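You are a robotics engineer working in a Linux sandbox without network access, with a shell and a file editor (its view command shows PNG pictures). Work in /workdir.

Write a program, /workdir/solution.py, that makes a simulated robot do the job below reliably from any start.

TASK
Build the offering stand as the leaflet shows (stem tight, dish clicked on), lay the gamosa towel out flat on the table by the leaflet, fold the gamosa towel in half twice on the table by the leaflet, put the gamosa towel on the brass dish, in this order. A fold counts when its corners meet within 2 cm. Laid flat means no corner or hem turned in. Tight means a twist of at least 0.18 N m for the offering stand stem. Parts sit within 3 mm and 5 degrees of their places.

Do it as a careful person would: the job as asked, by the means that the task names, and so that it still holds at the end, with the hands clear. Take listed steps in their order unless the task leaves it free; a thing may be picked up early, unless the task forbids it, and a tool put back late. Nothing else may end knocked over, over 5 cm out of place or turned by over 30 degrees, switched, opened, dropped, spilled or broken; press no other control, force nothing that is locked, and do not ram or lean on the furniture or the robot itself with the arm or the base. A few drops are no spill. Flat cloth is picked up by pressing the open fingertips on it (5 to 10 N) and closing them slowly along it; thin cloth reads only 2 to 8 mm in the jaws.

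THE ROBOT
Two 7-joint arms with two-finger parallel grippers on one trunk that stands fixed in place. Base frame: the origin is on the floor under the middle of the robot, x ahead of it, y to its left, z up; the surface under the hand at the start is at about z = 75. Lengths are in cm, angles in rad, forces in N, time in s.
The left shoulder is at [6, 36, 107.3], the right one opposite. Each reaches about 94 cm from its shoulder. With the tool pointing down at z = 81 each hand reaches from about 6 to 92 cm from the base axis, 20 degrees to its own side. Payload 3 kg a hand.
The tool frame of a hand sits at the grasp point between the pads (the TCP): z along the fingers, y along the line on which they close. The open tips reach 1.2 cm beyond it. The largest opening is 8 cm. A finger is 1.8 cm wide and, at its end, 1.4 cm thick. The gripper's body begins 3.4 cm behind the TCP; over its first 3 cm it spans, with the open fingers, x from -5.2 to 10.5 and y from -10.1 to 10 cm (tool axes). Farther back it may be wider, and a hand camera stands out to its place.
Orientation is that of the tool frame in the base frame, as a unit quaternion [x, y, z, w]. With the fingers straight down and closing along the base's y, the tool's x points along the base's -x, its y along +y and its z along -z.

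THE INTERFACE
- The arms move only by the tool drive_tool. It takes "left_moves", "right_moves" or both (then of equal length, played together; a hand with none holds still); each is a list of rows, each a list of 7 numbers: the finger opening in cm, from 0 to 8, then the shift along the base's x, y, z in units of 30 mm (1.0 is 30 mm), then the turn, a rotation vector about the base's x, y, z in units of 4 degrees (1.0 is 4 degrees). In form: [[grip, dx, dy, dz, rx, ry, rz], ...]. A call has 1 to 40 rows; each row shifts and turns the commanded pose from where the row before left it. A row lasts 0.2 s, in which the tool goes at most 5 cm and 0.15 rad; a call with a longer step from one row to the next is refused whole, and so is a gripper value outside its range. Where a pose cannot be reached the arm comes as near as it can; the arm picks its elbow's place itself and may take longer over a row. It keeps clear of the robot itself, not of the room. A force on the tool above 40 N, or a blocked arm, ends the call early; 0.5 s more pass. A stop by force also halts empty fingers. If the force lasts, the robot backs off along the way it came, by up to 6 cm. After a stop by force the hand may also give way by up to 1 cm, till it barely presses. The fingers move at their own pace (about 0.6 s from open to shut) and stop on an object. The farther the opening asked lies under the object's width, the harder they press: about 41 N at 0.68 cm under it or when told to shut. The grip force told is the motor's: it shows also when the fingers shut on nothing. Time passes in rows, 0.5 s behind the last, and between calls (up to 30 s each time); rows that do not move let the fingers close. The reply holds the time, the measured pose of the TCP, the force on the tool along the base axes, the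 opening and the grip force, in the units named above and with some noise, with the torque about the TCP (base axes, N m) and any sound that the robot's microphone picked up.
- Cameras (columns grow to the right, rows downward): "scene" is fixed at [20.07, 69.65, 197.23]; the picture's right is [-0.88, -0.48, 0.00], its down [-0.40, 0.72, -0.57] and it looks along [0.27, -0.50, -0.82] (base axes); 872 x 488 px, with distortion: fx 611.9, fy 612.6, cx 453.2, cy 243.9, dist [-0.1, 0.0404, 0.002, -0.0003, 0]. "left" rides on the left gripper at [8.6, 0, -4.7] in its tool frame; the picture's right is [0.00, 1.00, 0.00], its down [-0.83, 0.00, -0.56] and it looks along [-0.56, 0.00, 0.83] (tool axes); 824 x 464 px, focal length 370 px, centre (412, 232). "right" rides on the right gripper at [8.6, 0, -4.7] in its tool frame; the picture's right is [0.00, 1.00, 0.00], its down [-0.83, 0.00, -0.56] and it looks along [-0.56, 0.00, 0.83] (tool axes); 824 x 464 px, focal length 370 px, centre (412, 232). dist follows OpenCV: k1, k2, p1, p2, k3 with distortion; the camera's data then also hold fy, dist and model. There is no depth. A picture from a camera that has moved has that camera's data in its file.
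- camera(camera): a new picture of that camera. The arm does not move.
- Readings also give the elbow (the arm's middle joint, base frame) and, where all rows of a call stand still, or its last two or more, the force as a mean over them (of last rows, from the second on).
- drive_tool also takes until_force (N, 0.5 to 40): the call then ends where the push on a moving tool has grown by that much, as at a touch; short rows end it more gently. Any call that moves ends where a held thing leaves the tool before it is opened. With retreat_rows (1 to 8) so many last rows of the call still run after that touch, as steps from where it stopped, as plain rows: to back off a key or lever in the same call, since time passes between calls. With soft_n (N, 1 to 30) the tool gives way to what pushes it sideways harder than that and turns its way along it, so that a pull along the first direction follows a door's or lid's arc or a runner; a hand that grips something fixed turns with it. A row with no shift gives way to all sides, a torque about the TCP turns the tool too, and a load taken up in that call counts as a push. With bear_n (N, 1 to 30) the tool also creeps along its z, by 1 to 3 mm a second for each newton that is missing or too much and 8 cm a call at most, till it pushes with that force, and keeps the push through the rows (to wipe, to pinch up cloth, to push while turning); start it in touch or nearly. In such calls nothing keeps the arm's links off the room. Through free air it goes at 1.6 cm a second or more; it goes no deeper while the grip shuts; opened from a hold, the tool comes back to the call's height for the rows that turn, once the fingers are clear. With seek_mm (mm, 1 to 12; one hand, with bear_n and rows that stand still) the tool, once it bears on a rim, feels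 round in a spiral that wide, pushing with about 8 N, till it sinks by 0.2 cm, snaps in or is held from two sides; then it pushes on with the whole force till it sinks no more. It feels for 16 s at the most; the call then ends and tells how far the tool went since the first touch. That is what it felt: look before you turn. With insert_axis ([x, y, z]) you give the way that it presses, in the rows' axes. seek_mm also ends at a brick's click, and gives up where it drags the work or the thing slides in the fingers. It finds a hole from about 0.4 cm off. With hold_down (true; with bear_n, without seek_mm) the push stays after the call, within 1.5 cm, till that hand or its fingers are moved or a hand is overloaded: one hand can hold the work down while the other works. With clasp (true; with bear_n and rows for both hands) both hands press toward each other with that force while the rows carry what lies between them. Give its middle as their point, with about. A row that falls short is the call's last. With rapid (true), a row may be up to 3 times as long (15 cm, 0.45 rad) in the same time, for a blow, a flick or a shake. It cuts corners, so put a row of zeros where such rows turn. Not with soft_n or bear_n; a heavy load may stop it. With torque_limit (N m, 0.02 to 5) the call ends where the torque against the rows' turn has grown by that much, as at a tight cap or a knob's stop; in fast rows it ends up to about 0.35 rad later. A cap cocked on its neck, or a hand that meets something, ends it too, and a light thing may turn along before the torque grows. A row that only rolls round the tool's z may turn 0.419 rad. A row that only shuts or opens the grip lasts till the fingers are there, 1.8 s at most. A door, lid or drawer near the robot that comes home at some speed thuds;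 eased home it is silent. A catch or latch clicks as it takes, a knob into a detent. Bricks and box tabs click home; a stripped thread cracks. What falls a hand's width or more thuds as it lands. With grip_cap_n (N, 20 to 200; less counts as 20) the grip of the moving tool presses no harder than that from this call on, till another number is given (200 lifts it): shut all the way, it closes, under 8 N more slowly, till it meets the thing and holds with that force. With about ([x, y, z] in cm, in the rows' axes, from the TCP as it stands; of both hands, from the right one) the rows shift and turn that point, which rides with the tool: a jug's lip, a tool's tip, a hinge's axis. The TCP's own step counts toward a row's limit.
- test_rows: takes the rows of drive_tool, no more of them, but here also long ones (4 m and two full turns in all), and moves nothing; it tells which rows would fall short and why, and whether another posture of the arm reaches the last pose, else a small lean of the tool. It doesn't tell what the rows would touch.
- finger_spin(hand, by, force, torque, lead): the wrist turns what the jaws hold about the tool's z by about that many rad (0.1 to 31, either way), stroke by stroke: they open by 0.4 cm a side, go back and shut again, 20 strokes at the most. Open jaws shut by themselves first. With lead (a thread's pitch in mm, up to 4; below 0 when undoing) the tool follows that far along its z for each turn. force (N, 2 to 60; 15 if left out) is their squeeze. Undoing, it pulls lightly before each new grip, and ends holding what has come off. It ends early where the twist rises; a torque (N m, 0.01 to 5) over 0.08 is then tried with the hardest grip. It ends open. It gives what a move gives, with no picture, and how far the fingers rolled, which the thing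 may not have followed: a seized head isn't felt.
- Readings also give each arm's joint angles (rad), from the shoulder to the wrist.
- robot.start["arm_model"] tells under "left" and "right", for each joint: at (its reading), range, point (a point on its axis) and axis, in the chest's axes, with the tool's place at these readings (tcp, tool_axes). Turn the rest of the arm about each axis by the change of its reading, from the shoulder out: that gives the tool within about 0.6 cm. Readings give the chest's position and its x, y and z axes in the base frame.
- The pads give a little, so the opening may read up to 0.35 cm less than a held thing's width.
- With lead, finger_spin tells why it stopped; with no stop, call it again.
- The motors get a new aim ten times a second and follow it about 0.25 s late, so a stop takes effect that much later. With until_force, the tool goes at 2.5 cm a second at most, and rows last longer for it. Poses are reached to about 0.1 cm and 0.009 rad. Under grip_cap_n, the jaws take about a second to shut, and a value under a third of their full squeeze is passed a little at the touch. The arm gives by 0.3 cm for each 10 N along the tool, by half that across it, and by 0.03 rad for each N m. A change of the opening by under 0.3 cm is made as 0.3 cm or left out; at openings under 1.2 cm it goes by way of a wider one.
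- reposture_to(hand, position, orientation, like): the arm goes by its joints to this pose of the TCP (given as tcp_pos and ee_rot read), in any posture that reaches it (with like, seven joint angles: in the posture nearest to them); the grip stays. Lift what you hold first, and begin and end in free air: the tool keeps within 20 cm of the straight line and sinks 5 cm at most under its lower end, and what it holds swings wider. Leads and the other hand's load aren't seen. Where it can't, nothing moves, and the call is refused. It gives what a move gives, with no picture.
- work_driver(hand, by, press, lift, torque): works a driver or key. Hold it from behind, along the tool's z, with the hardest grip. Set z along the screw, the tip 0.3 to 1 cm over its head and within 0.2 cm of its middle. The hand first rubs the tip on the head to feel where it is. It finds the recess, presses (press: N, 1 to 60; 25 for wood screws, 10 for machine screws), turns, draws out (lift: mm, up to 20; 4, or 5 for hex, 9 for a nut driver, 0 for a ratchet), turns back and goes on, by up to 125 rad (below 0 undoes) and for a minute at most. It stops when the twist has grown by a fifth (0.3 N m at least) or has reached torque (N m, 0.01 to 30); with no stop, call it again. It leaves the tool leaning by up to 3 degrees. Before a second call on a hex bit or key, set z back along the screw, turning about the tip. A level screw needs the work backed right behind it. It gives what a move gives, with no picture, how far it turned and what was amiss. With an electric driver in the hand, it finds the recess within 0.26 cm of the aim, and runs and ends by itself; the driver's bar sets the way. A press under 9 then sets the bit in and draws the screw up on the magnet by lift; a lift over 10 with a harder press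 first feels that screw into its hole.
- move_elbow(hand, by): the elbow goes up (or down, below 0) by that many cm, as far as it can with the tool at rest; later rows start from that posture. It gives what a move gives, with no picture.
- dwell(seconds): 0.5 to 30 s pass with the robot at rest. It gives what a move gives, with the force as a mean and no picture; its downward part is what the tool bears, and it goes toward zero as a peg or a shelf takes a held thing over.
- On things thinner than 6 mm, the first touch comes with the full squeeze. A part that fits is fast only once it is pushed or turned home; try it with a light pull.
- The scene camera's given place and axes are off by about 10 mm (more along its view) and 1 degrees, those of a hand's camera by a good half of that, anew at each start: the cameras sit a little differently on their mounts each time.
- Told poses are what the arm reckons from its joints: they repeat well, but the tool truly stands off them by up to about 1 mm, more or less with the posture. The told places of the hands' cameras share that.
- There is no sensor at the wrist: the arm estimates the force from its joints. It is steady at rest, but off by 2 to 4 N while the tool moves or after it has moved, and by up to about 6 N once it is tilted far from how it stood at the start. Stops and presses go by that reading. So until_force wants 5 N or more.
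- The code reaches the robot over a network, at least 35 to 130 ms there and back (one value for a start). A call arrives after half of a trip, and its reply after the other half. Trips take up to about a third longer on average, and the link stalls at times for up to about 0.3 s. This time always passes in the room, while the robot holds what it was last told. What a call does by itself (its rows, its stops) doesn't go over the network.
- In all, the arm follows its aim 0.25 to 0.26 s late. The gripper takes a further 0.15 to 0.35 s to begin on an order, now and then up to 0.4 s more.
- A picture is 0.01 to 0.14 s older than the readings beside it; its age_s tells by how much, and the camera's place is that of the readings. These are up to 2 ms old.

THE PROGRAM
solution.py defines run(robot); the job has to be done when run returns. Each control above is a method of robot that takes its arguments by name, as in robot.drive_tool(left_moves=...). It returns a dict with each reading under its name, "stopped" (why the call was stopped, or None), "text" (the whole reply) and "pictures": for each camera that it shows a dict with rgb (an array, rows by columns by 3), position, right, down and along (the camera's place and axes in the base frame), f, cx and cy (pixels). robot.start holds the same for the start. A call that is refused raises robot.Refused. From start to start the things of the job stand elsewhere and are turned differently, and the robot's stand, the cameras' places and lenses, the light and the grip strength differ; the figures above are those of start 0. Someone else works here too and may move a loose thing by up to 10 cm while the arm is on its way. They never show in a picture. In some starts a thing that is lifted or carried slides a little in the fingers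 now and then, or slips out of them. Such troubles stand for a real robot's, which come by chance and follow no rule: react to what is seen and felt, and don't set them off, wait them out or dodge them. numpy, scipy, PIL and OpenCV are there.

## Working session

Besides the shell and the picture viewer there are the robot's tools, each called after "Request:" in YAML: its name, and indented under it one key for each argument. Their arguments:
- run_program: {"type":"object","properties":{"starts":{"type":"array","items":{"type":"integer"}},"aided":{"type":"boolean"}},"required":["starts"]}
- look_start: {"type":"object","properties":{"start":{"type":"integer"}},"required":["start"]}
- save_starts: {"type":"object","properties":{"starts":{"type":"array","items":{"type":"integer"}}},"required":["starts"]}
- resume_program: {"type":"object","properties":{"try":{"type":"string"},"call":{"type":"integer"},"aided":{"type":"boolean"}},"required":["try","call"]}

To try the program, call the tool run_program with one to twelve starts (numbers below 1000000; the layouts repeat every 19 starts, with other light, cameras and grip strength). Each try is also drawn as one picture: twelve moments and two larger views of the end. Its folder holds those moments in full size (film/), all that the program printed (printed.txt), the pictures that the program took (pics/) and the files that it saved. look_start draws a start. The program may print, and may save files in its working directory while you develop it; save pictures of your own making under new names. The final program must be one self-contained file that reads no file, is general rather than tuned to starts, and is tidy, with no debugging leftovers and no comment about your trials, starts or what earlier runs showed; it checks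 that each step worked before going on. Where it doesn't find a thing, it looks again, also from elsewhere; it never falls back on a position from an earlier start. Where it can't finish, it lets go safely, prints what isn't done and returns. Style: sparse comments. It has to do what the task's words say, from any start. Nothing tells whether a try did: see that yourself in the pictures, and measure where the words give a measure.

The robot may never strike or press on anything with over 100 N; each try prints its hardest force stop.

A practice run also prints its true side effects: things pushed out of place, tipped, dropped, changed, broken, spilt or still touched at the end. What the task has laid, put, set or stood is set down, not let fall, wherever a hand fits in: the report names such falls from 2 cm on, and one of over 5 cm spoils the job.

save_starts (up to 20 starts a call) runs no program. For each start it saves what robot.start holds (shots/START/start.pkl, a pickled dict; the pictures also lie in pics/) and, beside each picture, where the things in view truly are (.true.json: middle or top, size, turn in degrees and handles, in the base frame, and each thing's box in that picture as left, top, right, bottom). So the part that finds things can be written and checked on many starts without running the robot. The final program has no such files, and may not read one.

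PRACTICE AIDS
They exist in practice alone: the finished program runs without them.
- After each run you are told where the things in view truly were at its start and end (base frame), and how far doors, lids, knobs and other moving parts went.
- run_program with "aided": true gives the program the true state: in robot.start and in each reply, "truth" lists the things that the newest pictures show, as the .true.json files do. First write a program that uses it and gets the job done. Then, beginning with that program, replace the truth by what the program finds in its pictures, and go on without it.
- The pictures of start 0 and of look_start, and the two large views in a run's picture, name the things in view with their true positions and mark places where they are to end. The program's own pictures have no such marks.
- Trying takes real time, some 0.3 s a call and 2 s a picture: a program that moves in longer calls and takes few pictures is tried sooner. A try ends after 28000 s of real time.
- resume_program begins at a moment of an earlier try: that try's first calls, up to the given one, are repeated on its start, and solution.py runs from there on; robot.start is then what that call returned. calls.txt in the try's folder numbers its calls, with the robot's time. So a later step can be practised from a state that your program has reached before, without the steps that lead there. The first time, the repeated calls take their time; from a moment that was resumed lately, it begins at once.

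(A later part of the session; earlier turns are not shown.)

```bash
cd /workdir/dev; cat src/g_towel.py
```

```text
def gaze(hand, place, height, yaw=0.0):
    """A picture of a place on the table from above, or from as far out as the arm reaches."""
    for back in range(0, 40, 3):
        pose = viewpoint(at(place - back * heading(yaw), TABLE + height), yaw, rad(10) + math.atan2(back, height))
        if hand.stretch(pose) < 68:
            break
    hand.grip = 8
    hand.move(*hand.way_to(pose, 0))
    return hand.look()


class Towel:
    """Lays the towel flat with a long hem toward the robot, folds it twice and puts it on the dish."""
    LENGTH, WIDTH = 41.2, 26.3
    DISH_FLOOR = 91.55

    def __init__(self, rig, dish):
        self.rig, self.dish = rig, dish
        self.left, self.right = rig.hands
        self.near = max(3.5, self.left.shoulder[0] + 29)

    def go(self, hand, *way, **options):
        return hand.move(*(hand.reaching(pose) for pose in way), **options)

    def carry(self, middles, span, yaw, along=(0.0, 1.0), **options):
        """Moves both hands, a span apart, with their middle along a way."""
        offset = at(along, 0) * span / 2
        ways = {hand: [hand.reaching(Pose(middle + hand.side * offset, angle_of(along) - math.pi / 2 - hand.side * yaw), 70)
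                       for middle in middles] for hand in self.rig.hands}
        return self.rig.move(ways, **options)

    def holding(self, *hands):
        if min(hand.gap for hand in hands) < 0.08:
            raise Trouble('the cloth is not in the fingers')

    def pinch(self, hand, pose):
        """Presses the open fingertips on the cloth under a pose and closes them along it; tells whether that held."""
        hand.grip = 4.4
        self.go(hand, pose, step=2.5)
        hand.touch(-6 * UP, force=6, step=0.5)
        self.rig.drive({hand: [[grip] + [0.0] * 6 for grip in (4.4, 4.4, 4.4, 4.4, 3.3, 2.3, 1.3, 0.0, 0.0)]}, bear_n=7)
        hand.grip = 0
        hand.move(hand.pose.moved(2.5 * UP), step=1)
        return hand.gap > 0.08

    def fits(self, hand, pose):
        """Whether a hand can work under a pose: within reach, on the table and clear of the leaflet and the dish."""
        pose = pose.level(TABLE + TIP)
        points = hand_points(pose, 5)
        return (pose.pos[0] > 2.5 and abs(pose.pos[1]) < HALF_WIDTH - 2.5 and 20 < hand.stretch(pose) < 71
                and (points[:, 0] < LEAFLET - 1 + 0.3 * (points[:, 2] - TABLE)).all()
                and np.linalg.norm(points[:, :2] - self.dish, axis=1).min() > 17.5)

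    def over(self, hand, corner, inset=3.3, height=6):
        spot = corner.tip + inset * corner.inward
        easy = hand.easy_yaw(spot)
        return Pose(at(spot, TABLE + height), easy + np.clip(wrap(angle_of(corner.inward) - easy), -rad(158), rad(158)))

    def pinch_corner(self, hand, corner):
        for inset in (3.3, 3.5, 3.8, 4.2):
            hand.grip = 8
            self.go(hand, *hand.way_to(self.over(hand, corner, inset, 16), 0))
            corner = next((other for other in Sheet(hand.look(), corner.tip - 12, corner.tip + 12).corners(0.25)
                           if other.side == corner.side and norm(other.tip - corner.tip) < 3), None)
            if corner is None:
                break
            if self.pinch(hand, self.over(hand, corner, inset)):
                return
        raise Trouble('the corner was not caught')

    def trail(self, yaw):
        """Lets the towel hang from the left hand and draws it out along the table."""
        left, x = self.left, 15
        self.go(left, left.pose.level(max(left.pos[2], 104)), Pose((x, 6, 124), yaw), Pose((x, -3, 124), yaw), step=3)
        self.rig.call('dwell', seconds=1)
        self.go(left, *(Pose((x, y, z), yaw) for y, z in ((2, 117), (21, 103), (39, 95))), step=2)
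        self.holding(left)

    def turn_out(self, sheet):
        """Lifts the trailing end and lays it away from the robot, which brings the side of the long hem on top."""
        left, right = self.left.pos, self.right
        away = np.linalg.norm(sheet.cloth - left[:2], axis=1)
        end = sheet.cloth[abs(away - away.max() + 3.5) < 0.5].mean(0)
        if not self.pinch(right, Pose(at(end, TABLE + 6), angle_of(left[:2] - end))):
            return
        start = Pose(left + unit(np.array([9, end[1], 101]) - left) * (norm(right.pos - left) - 2), rad(90))
        self.go(right, start, step=2.5)
        if right.touch(unit(start.pos - left) * (43 - norm(start.pos - left)), force=6, step=0.4):
            right.move(right.pose.moved(unit(left - right.pos)))
        span = norm(right.pos - left)
        self.holding(*self.rig.hands)
        self.go(right, *(Pose((x, left[1] - math.sqrt(span ** 2 - (x - left[0]) ** 2 - (z - left[2]) ** 2), z), rad(90))
                         for x, z in ((7, 98), (14, 91), (21, 84), (26, 79.5))), step=1.5)
        right.open(7)
        right.move(right.pose.level(96))

    def second_corner(self):
        """Finds the corner at the other end of the long hem that the left hand holds."""
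        for turns_left in (3, 2, 1, 0):
            sheet = Sheet(gaze(self.right, np.array([16, 13]), 34, rad(70)))
            for corner in sheet.corners():
                toward = self.left.pos - at(corner.tip, TABLE)
                if corner.side < 0 and 26 < norm(toward) < 41 and corner.hem @ unit(toward[:2]) > 0.5:
                    return corner
            if turns_left:
                self.turn_out(sheet)
        raise Trouble('no second corner showed')

    def tauten(self, most):
        """Draws the hands apart in small steps till the cloth between them is just taut."""
        left, right = self.left, self.right
        apart, pulls = unit(left.pos - right.pos), []
        while norm(left.pos - right.pos) < most and not (pulls and pulls[-1] > pulls[0] + 4.5):
            step = {hand: self.rig.row(0, hand.pose, hand.pose.moved(hand.side * 0.25 * apart)) for hand in self.rig.hands}
            self.rig.drive({hand: [row] for hand, row in step.items()})
            pulls.append((right.force - left.force) @ apart / 2)
            self.holding(left, right)
        return norm(left.pos - right.pos)

    def let_go(self, grip=7.0):
        """Opens both hands at once, in the air, so that the pleats spring flat."""
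        for hand in self.rig.hands:
            hand.grip = grip
        self.rig.drive({hand: [[grip] + [0.0] * 6] * 2 for hand in self.rig.hands})

    def withdraw(self):
        self.rig.move({hand: [hand.pose.level(86), hand.pose.moved([2, 3, 0]).level(104)] for hand in self.rig.hands})
        self.right.park()

    def smooth(self):
        """Strokes the two corners that were just let go outward with the shut fingertips."""
        hands = self.rig.hands
        outward = {hand: unit([-1, hand.side, 0]) for hand in hands}
        self.rig.move({hand: [hand.pose.moved(outward[hand] + 2 * UP)] for hand in hands})
        for hand in hands:
            hand.open(0)
            hand.move(hand.pose.level(TABLE + 3))
            hand.touch(-3 * UP, force=5, step=0.4)
        self.rig.move({hand: [hand.pose.moved(1.8 * outward[hand])] for hand in hands}, step=0.3, bear_n=4)

    def lay(self):
        near = self.near
        y = next((y for y in np.arange(18, 12, -0.5)
                  if self.left.stretch(self.left.reaching(Pose((near + 27.5, y + 19, 101), 0), 70)) < 70.5), 12)
        span = min(norm(self.left.pos - self.right.pos) - 2, 33)
        self.carry([np.array([near + 12, y + 2, 106])], span, rad(45), step=2.5)
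        span = self.tauten(39)
        self.carry([np.array([near + x, y, z]) for x, z in ((26, 104), (27.5, 101))], span, rad(45), step=2)
        self.rig.call('dwell', seconds=1)
        self.carry([np.array([near + x, y, z]) for x, z in ((20, 92), (8.5, 81), (4.5, 79))], span, rad(45), step=1.5)
        self.let_go()
        self.smooth()
        self.withdraw()

    def drop_off(self, *hands):
        """Sets down what the hands hold, away from the table's edges."""
        middle = np.mean([hand.pos for hand in hands], 0)
        shift = at(np.clip(middle[:2], (12, 4), (22, 32)), 80) - middle
        self.rig.move({hand: [hand.reaching(hand.pose.moved(shift))] for hand in hands}, step=2)
        self.let_go()

    def take_anywhere(self, hand, sheet, level, usable):
        """Pinches the towel as far out as is usable."""
        spots = sheet.points[cv2.erode(sheet.mask.astype(np.uint8), disc(5)) > 0][::30]
        poses = [Pose(at(spot, level + 8), hand.easy_yaw(spot) + rad(45) * hand.side) for spot in spots]
        poses = sorted(filter(usable, poses), key=lambda pose: -norm(pose.pos[:2] - sheet.cloth.mean(0)))
        for pose in poses[:40:10]:
            self.go(hand, *hand.way_to(pose, level + 14))
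            if self.pinch(hand, pose):
                return True
        return False

    def fetch(self):
        """Brings the towel back from the dish or from the right side of the table."""
        hand = self.right
        self.left.park()
        view = gaze(hand, self.dish + [-6, 8], 50)
        if not (self.take_anywhere(hand, Sheet(view, self.dish - 17, self.dish + 17, self.DISH_FLOOR + 0.4), self.DISH_FLOOR,
                                   lambda pose: norm(pose.pos[:2] - self.dish) < 9.5)
                or self.take_anywhere(hand, Sheet(view, (-2, -HALF_WIDTH), (LEAFLET, 20)), TABLE, lambda pose: self.fits(hand, pose))):
            raise Trouble('the towel was not found within reach')
        self.go(hand, hand.pose.level(hand.pos[2] + 22), Pose((15, 8, 112), 0), step=2)
        self.drop_off(hand)
        hand.park()

    def shuffle(self, sheet, corners):
        """Draws the towel out anew, so that other corners may show."""
        if corners:
            self.pinch_corner(self.left, corners[0])
        elif not self.take_anywhere(self.left, sheet, TABLE, lambda pose: self.fits(self.left, pose)):
            return self.fetch()
        self.trail(rad(70))
        self.drop_off(self.left)

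    def unfurl(self, sheet, corners):
        """Takes the two corners of a long hem and lays the towel out by them, if a corner offers itself."""
        lefts, rights = ([corner for corner in corners if self.fits(hand, self.over(hand, corner))] for hand in self.rig.hands)
        firsts = [corner for corner in lefts if corner.side > 0]
        pairs = [(a, b) for a in firsts for b in rights if b.side < 0 and 28 < a.tip[1] - b.tip[1] < 43
                 and min(a.hem @ unit(b.tip - a.tip), b.hem @ unit(a.tip - b.tip)) > 0.8]
        if pairs:
            for hand, corner in zip(self.rig.hands, pairs[0]):
                self.pinch_corner(hand, corner)
        elif firsts:
            self.pinch_corner(self.left, firsts[0])
            self.trail(0)
            self.pinch_corner(self.right, self.second_corner())
        else:
            return self.shuffle(sheet, lefts)
        self.lay()

    def flat_corners(self, sheet, corners):
        """The two near corners, if the towel lies flat with a long hem toward the robot."""
        quad = [corner for direction in ((-1, 1), (-1, -1), (1, -1), (1, 1)) for corner in corners
                if norm(corner.tip - sheet.tip(direction)) < 1.5]
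        if len(quad) == 4:
            tips, inner = (np.array([corner.tip + inset * corner.inward for corner in quad]) for inset in (0, 2))
            sides = np.roll(tips, -1, 0) - tips
            if (abs(np.linalg.norm(sides, axis=1) - [self.LENGTH, self.WIDTH] * 2).max() < 1.5 and abs(sides[0, 0]) < 6
                    and sheet.amount(sheet.mask, np.linspace(inner, np.roll(inner, -1, 0), 40)).min() > 0.5):
                return quad[:2]

    def spread(self):
        for _ in range(10):
            try:
                sheet = Sheet(gaze(self.left, np.array([self.near + 13, 17]), 46))
                corners = sheet.corners()
                near = self.flat_corners(sheet, corners)
                if near:
                    return near
                self.unfurl(sheet, corners)
            except Trouble as trouble:
                print(f'Could not lay the towel flat: {trouble}.')
                self.recover()
        raise Stuck('lay the towel flat')

    def recover(self):
        holders = [hand for hand in self.rig.hands if hand.grip == 0 and hand.gap > 0.08]
        if self.right in holders and norm(self.right.pos[:2] - self.dish) < 20:
            self.go(self.right, self.right.pose.to(at(self.dish, self.DISH_FLOOR + 4)), step=2)
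        elif holders and max(hand.pos[2] for hand in holders) > TABLE + 6:
            self.drop_off(*holders)
        self.let_go()
        for hand in self.rig.hands[::-1]:
            hand.park()

    def scoop(self, hand, edge, inward, yaw, opening, thickness, press=6, steps=4, vary=0.0):
        """Takes all layers at an edge: the inner finger pins them while the outer one comes in from the bare table."""
        def pose(gap):
            roll = thickness * ((1 - vary) / (opening + 1.4) + vary / (max(gap, 1.3) + 1.4))
            return Pose(at(edge + inward * (opening - gap / 2 - 0.4), TABLE + 3), yaw, inward * roll)

        hand.grip = opening
        hand.move(*hand.way_to(pose(opening), 0), step=3)
        hand.settle(pose(opening))
        hand.touch(-3 * UP, force=5, step=0.5)
        gaps = [*np.linspace(opening, 1.3, steps), 0.0]
        for before, gap in zip(gaps, gaps[1:]):
            hand.grip, start = float(gap), pose(before)
            half, rest = self.rig.row(gap, start, start.toward(pose(gap), 0.5)), self.rig.row(gap, start, start)
            with suppress(Slip):
                self.rig.drive({hand: [half, half] + [rest] * (1 if gap else 3)}, bear_n=press)

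    def near_corner(self, view, hand, place):
        for corner in Sheet(view, place - 9, place + 9).corners(0.35):
            if corner.side == hand.side and corner.end[0] > 0.7:
                return corner
        raise Trouble('a corner is not where it should be')

    def fold_long(self, corners):
        """Lifts the near hem, lays the far half down in its place and brings the held hem back onto it."""
        near, hands = self.near, self.rig.hands
        for hand, corner in zip(hands, corners):
            yaw = angle_of(corner.inward) + hand.side * rad(90)
            hand.grip = 8
            hand.move(*hand.way_to(Pose(at(corner.tip + 2 * corner.inward + 2 * heading(yaw), TABLE + 14), yaw), 0))
            corner = self.near_corner(hand.look(), hand, corner.tip)
            self.scoop(hand, corner.tip, corner.inward, yaw, 5.0, 0.06)
            self.holding(hand)
        self.rig.move({hand: [hand.pose.moved(2 * UP)] for hand in hands}, step=1)
        span = self.tauten(38)
        y = next((y for y in np.arange(18, 13, -0.5) if self.left.stretch(Pose((near + 7, y + 19.5, 76), 0)) < 70), 13)
        middle = (self.left.pos + self.right.pos) / 2
        self.carry([middle + (3, 0, 10), middle + (3, 0, 19), np.array([near + 2, y, 103])], span - 0.5, -rad(90), step=1.5)
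        span = self.tauten(38)
        for _ in range(2):
            self.carry([np.array([near + x, y, z]) for x, z in ((-4, 102), (-3, 99.5), (5.5, 97.5), (10, 94.5))], span, -rad(90), step=1)
            self.carry([np.array([near + x, y, z]) for x, z in ((20.5, 84), (18.5, 83), (13, 82.5), (9.5, 82))], span - 0.5, -rad(45), step=1.5)
            try:
                tips = [self.near_corner(hand.look(), hand, np.array([near, y + hand.side * 20.7])).tip for hand in hands]
                break
            except Trouble:
                self.carry([np.array([near + 8, y, 95]), np.array([near + 4, y, 103])], span, -rad(90), step=1.5)
        else:
            raise Trouble('the lower hem did not lie flat')
        along = unit(tips[0] - tips[1])
        middle = (tips[0] + tips[1]) / 2 - 4 * left_of(along)
        self.carry([at(middle, 80.5)], norm(tips[0] - tips[1]) - 4.6, -rad(45), along, step=0.6)
        self.let_go()
        self.withdraw()
        return tips

    def pairs(self, lower):
        """A look at the strip, and the tips of the top and the lower layer at its left and its right end."""
        sheet = Sheet(gaze(self.left, np.mean(lower, 0) + [6, 0], 30), z=TABLE + 0.25)
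        along = unit(lower[0] - lower[1])
        ends = []
        for side, tip in zip((1, -1), lower):
            axes = np.array([-side * along, -left_of(along)])
            outer, top = sheet.stack(*axes)
            ends.append([top, outer + np.where(axes @ (top - outer) > 0.6, 0, np.maximum(axes @ (tip - outer), 0)) @ axes])
        return sheet, np.array(ends)

    def fold_short(self, sheet, ends):
        """Turns the left end over onto the right one, and rolls the held hem out with the rear finger."""
        hand, (left, right) = self.left, ends.mean(1)
        along = unit(left - right)
        inward = -left_of(along)
        yaw = angle_of(inward)
        edge, tip = sheet.edge(left + 5.2 * inward, along), sheet.tip((-1, -1))
        self.scoop(hand, edge, -along, yaw, 4.0, 0.22, 8, 4, 0.7)
        start, goal = hand.pos[:2], right + 5.2 * inward + (5.0 - (edge - left) @ along) * along

        def arc(parts):
            return [Pose(at(start + (goal - start) * (1 - math.cos(part * math.pi)) / 2, 77.2 + 13 * math.sin(part * math.pi)), yaw) for part in parts]

        hand.move(*arc(np.linspace(0.1, 0.6, 6)), step=1.5)
        self.holding(hand)
        dragged = Sheet(hand.look(), tip - 4, tip + 4, TABLE + 0.2).tip((-1, -1)) - tip
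        goal = goal + dragged
        hand.move(*arc(np.linspace(0.7, 1, 4)), step=1)
        self.holding(hand)
        hand.open(2)
        hand.grip = 5.5
        hand.move(hand.pose.moved(at(-8 * along, 0)), step=0.6)
        hand.move(hand.pose.level(84))
        return ends[1] + dragged, along

    def offer(self, place):
        """Takes the packet by its open end and trails it down onto the dish."""
        hand = self.right
        self.left.park()
        sheet = Sheet(gaze(hand, place, 28), place - 16, place + 16, TABLE + 0.4)
        tip = sheet.tip((-1, -1))
        along = unit(sheet.tip((-1, 1)) - tip)
        inward = -left_of(along)
        self.scoop(hand, sheet.edge(tip + 5 * inward, -along), along, angle_of(inward), 5.5, 0.34, 8, 5, 0.7)
        start = hand.pose
        self.go(hand, *(start.to(at(start.pos[:2] + along * ahead, z)) for ahead, z in ((3, 90), (6, 98), (6, 116))), step=2)
        over = self.dish - [1.6, 0]
        self.go(hand, Pose(at(over + [0, 11], 115), 0), step=2)
        self.rig.call('dwell', seconds=1)
        self.go(hand, *(Pose(at(over + [0, y], z), 0) for y, z in ((11, 112), (8, 109), (1, 102), (-4.5, 96), (-6, 94.3))), step=1.2)
        self.holding(hand)
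        hand.open(2)
        hand.grip = 6
        hand.move(hand.pose.moved([0, -2.5, 0]), step=0.6)
        hand.move(hand.pose.level(104))
        return Sheet(gaze(hand, self.dish, 45), self.dish - 17, self.dish + 17, self.DISH_FLOOR + 0.4)
```

```bash
cd /workdir/dev; cat x_hook.py x_res.py x_tow.py x_e1.py x_stand.py build.sh
```

```text
import pickle as _pk, time as _tm
np.set_printoptions(precision=2, suppress=True, linewidth=200)
LOG = []; TRUTH = {}; _look = Hand.look; _call = Rig.call; CALLS = [0]
def _c(self, control, **kw):
    CALLS[0] += 1
    r = _call(self, control, **kw)
    if r.get('truth'):
        for t in r['truth']:
            if 'centre' in t or t['name'] not in TRUTH: TRUTH[t['name']] = t
    return r
Rig.call = _c
def true(rig, name, key='centre'):
    return rig.local([t for n, t in TRUTH.items() if n.endswith(name)][0][key])
def _l(self):
    v = _look(self); rig = self.rig
    import inspect
    tr = {n: {k: (rig.local(x) if k in ('centre', 'own_corners') else x) for k, x in t.items()} for n, t in TRUTH.items()}
    LOG.append(dict(call=CALLS[0], hand=self.name, png=cv2.imencode('.png', v.raw)[1], view=v, pos=self.pos, rot=self.rot, grip=self.grip, truth=tr,
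                    by=[f.function for f in inspect.stack()[1:4]], frame=(rig.origin, rig.axes)))
    return v
Hand.look = _l
def dump(rig):
    out = []
    for e in LOG:
        v = e['view']; h = getattr(rig, e['hand'])
        out.append(dict(e, view={k: x for k, x in v.__dict__.items() if k not in ('raw', 'rgb')}, balance=h.balance, mount=h.mount))
    _pk.dump(out, open('log.pkl', 'wb'))
VERB = [1]
def watch(owner, name, show):
    f = getattr(owner, name) if not isinstance(owner, dict) else owner[name]
    def g(*a, **k):
        r = f(*a, **k)
        if VERB[0]:
            s = show(r, *a, **k)
            if s: print(s, end=' ')
        return r
    owner.__setitem__(name, g) if isinstance(owner, dict) else setattr(owner, name, g)
_drive = Rig.drive
def _d(self, rows, **o):
    try: return _drive(self, rows, **o)
    except Trouble as t:
        print('\n  !call', CALLS[0], t, [(h.name[0], h.pos.round(1).tolist(), h.gap) for h in rows]); raise
Rig.drive = _d
RIG = []
RESS = {(76.93, 74.95, 150.3): ([50.887, 5.879], -0.78103, {'left': ([0.17541, -0.05225, -0.08165, 0.0021, -0.01399, 0.00359], [1.0, 1.1222, 1.31]), 'right': ([0.12542, -0.15238, -1.80625, 0.00596, 0.00544, -0.00358], [1.0, 1.0842, 1.1811])}, [25.9, -29.49]), (1.59, 106.43, 157.94): ([27.5, -5.0], 0.0, {'left': ([0.13101, 0.32348, -0.39512, -0.00125, 0.00486, 0.0058], [1.0, 1.1081, 1.2193]), 'right': ([-0.29663, -0.20387, -0.97346, 0.00827, 0.01047, -0.00467], [1.0032, 1.0, 1.0154])}, [22.46, -30.82]), (20.3, 26.91, 185.41): ([37.5, 9.5], 0.0, {'left': ([0.28153, 0.42949, 0.00323, -0.01285, -0.00568, 0.00194], [1.0, 1.125, 1.2796]), 'right': ([0.85827, -0.22615, 0.35709, 0.00532, 0.00402, 0.00286], [1.0, 1.0672, 1.1416])}, [24.58, -27.77]), (6.79, -97.35, 223.79): ([52.0, 0.0], 0.0, {'left': ([0.43766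, -0.81699, -0.28641, 0.00252, 0.00457, -0.00046], [1.0, 1.0853, 1.2186]), 'right': ([-0.37539, -0.11223, -0.01853, 0.00381, 0.00381, 0.00361], [1.0, 1.0779, 1.1472])}, [25.71, -28.7]), (26.72, 15.62, 185.15): ([37.5, -9.5], 0.0, {'left': ([-0.17429, -0.5697, 0.6267, -0.01002, 0.00332, -0.00643], [1.0, 1.0807, 1.2423]), 'right': ([0.09966, 0.78447, -0.10306, 0.01052, -0.00038, 0.00803], [1.0, 1.041, 1.1667])}, [23.53, -30.86]), (18.95, 8.11, 188.2): ([32.5, 0.5], 0.0, {'left': ([0.24271, 0.21876, -0.90777, 0.00144, -0.00299, 0.00225], [1.0, 1.1738, 1.4169]), 'right': ([0.29795, 0.17211, 1.39739, -0.00105, 0.00154, -0.00304], [1.0, 1.0783, 1.2094])}, [24.014999999999997, -28.405833333333344])}
def restore(robot):
    p = robot.camera(camera='scene')['pictures']['scene']['position']; CALLS[0] = 0
    RES = RESS[min(RESS, key=lambda k: norm(np.subtract(k, p)))]
    rig = Rig(robot); RIG[:] = [rig]; rig.adopt_frame(np.array(RES[0]), RES[1])
    if 'left_tcp_pos' not in rig.state: rig.call('dwell', seconds=0.5)
    for h in rig.hands:
        h.mount, h.balance = map(np.array, RES[2][h.name]); h.grip = 0 if h.gap < 1 else min(h.gap, 8)
        h.yaw = h.bearing(h.pos) + h.side * h.reading('joint angles')[6]
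    return rig, np.array(RES[3])
def corners_true(rig):
    return true(rig, 'towel', 'own_corners')
def tw(rig, tag=''):
    rig.call('camera', camera='scene'); t = TRUTH['gamosa towel']; k = corners_true(rig)
    d = np.linalg.norm(k[:, None] - k[None], axis=2); d2 = np.linalg.norm(k[:, None, :2] - k[None, :, :2], axis=2)
    x = ' SPREAD %.1f/%.1f' % (d2.max(), d.max()) if d.max() < 9 else ' PAIRS %.1f %.1f' % tuple(np.sort(d[np.triu_indices(4, 1)])[:2]) if np.sort(d[np.triu_indices(4, 1)])[1] < 5 else ''
    print('\n W%d' % CALLS[0], tag, str(k.round(1).tolist()).replace(', ', ',').replace('],[', ' ').strip('[]'), t['lies_open'], t['top_z'], x, end=' '); return k
watch(Towel, 'tauten', lambda r, t, *a: 'T%.1f f%.1f' % (r, (t.right.force - t.left.force)[1] / 2))
watch(Sheet, 'corners', lambda r, *a: '<' + ' '.join('%.1f,%.1f%s%d:%.2f' % (*c.tip, '?RL'[c.side], math.degrees(angle_of(c.inward)), c.score) for c in r) + '>')
watch(Sheet, 'stack', lambda r, *a: 'out%.1f,%.1f top%.1f,%.1f' % (*r[0], *r[1]))
for name in ('trail', 'turn_out', 'lay', 'fold_long', 'fold_short', 'offer', 'drop_off'):
    watch(Towel, name, lambda r, t, *a, name=name: tw(t.rig, name) is None)
watch(Towel, 'pinch', lambda r, t, h, *a: 'p%.2f' % h.gap)
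watch(Towel, 'scoop', lambda r, t, h, *a: 's%.2f' % h.gap)
watch(Towel, 'pairs', lambda r, t, *a: 'ends ' + str(r[1].round(1).tolist()))
INS, W, ZR, GOAL = 4.5, 4.5, 80.5, 5.0
def run(robot):
    rig, dish = restore(robot); t = Towel(rig, dish); hand, cam = rig.hands
    try:
        k = tw(rig); sheet, ends = t.pairs([k[1, :2], k[0, :2]])
        pose = viewpoint(np.array([-17, 5, 86.]), 0, rad(66)); cam.move(*cam.way_to(pose, 0))
        left, right = ends.mean(1); along = unit(left - right); inward = -left_of(along); yaw = angle_of(inward)
        t.scoop(hand, sheet.edge(right + INS * inward, -along), along, yaw, W, 0.22, 8, 4, 0.7)
        x = hand.pos[0]
        for ps in (((4, 84), (14, 100), (18, 110), (18, 118), (-8, 118)), ((-7, 113.5), (3, 104)), ((14, 95),), ((33, 88),), ((25, 90),)):
            hand.move(*(Pose((x, y, z), 0) for y, z in ps), step=2); cam.look(); k = tw(rig, str(ps[-1]))
        tip = k[1:3, :2].mean(0); goal = tip + (INS, GOAL)
        hand.move(Pose(at(goal + (0, 6), 83), 0), Pose(at(goal, ZR), 0), step=1.2); cam.look(); hand.look(); tw(rig, 'pre')
        hand.open(7); cam.look(); hand.look(); tw(rig, 'open')
        gaze(hand, np.array([11, 10]), 28)
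    except Trouble as e: print('TROUBLE', e); tw(rig)
    finally: dump(rig)
watch(globals(), 'fit_rims', lambda r, v, rims, base, *a, **k: 'r%.0f:%.2f' % (rims[0][0], r[1]) + ('[%.1f]' % norm(r[0] - base) if norm(r[0] - base) > .3 else '') if r[1] < .6 or norm(r[0] - base) > .3 else '')
watch(globals(), 'fit_held_dish', lambda r, *a: 'D%.2f z%.2f t%.1f' % (r[2], r[0][2], math.degrees(math.acos(r[1][2, 2]))))
watch(Hand, 'touch', lambda r, h, *a, **k: 'z%.2f' % h.pos[2] if r else '')
watch(Rig, 'drive', lambda r, g, rows, **k: ('SEEK ' * ('seek_mm' in k) + ('tq%.2f ' % r['right_torque'][2] if 'torque_limit' in k and r['stopped'] else '') + r.get('heard', '')))
_p = persist
def persist(what, *a):
    print('\n[%d %s]' % (CALLS[0], what[:14]), end=' '); return _p(what, *a)
def run(robot):
    rig = Rig(robot); RIG[:] = [rig]
    try:
        views = survey(rig); st = Stand(rig); st.build(views)
        print('\nSTATE', CALLS[0], dict(origin=rig.origin.round(2).tolist(), yaw=round(angle_of(rig.axes[:, 0]), 4), dish=st.dish.place.round(2).tolist()))
    except Stuck as t: print('STUCK', t)
    finally: dump(rig)
#!/bin/bash
# build.sh [dev files...] : solution.py = src/[a-p]_*.py + dev files
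cd /workdir/dev; cat src/[a-p]_*.py > ../solution.py; for f in "$@"; do echo >> ../solution.py; cat $f >> ../solution.py; done; python3 -m py_compile ../solution.py && wc -l ../solution.py
```

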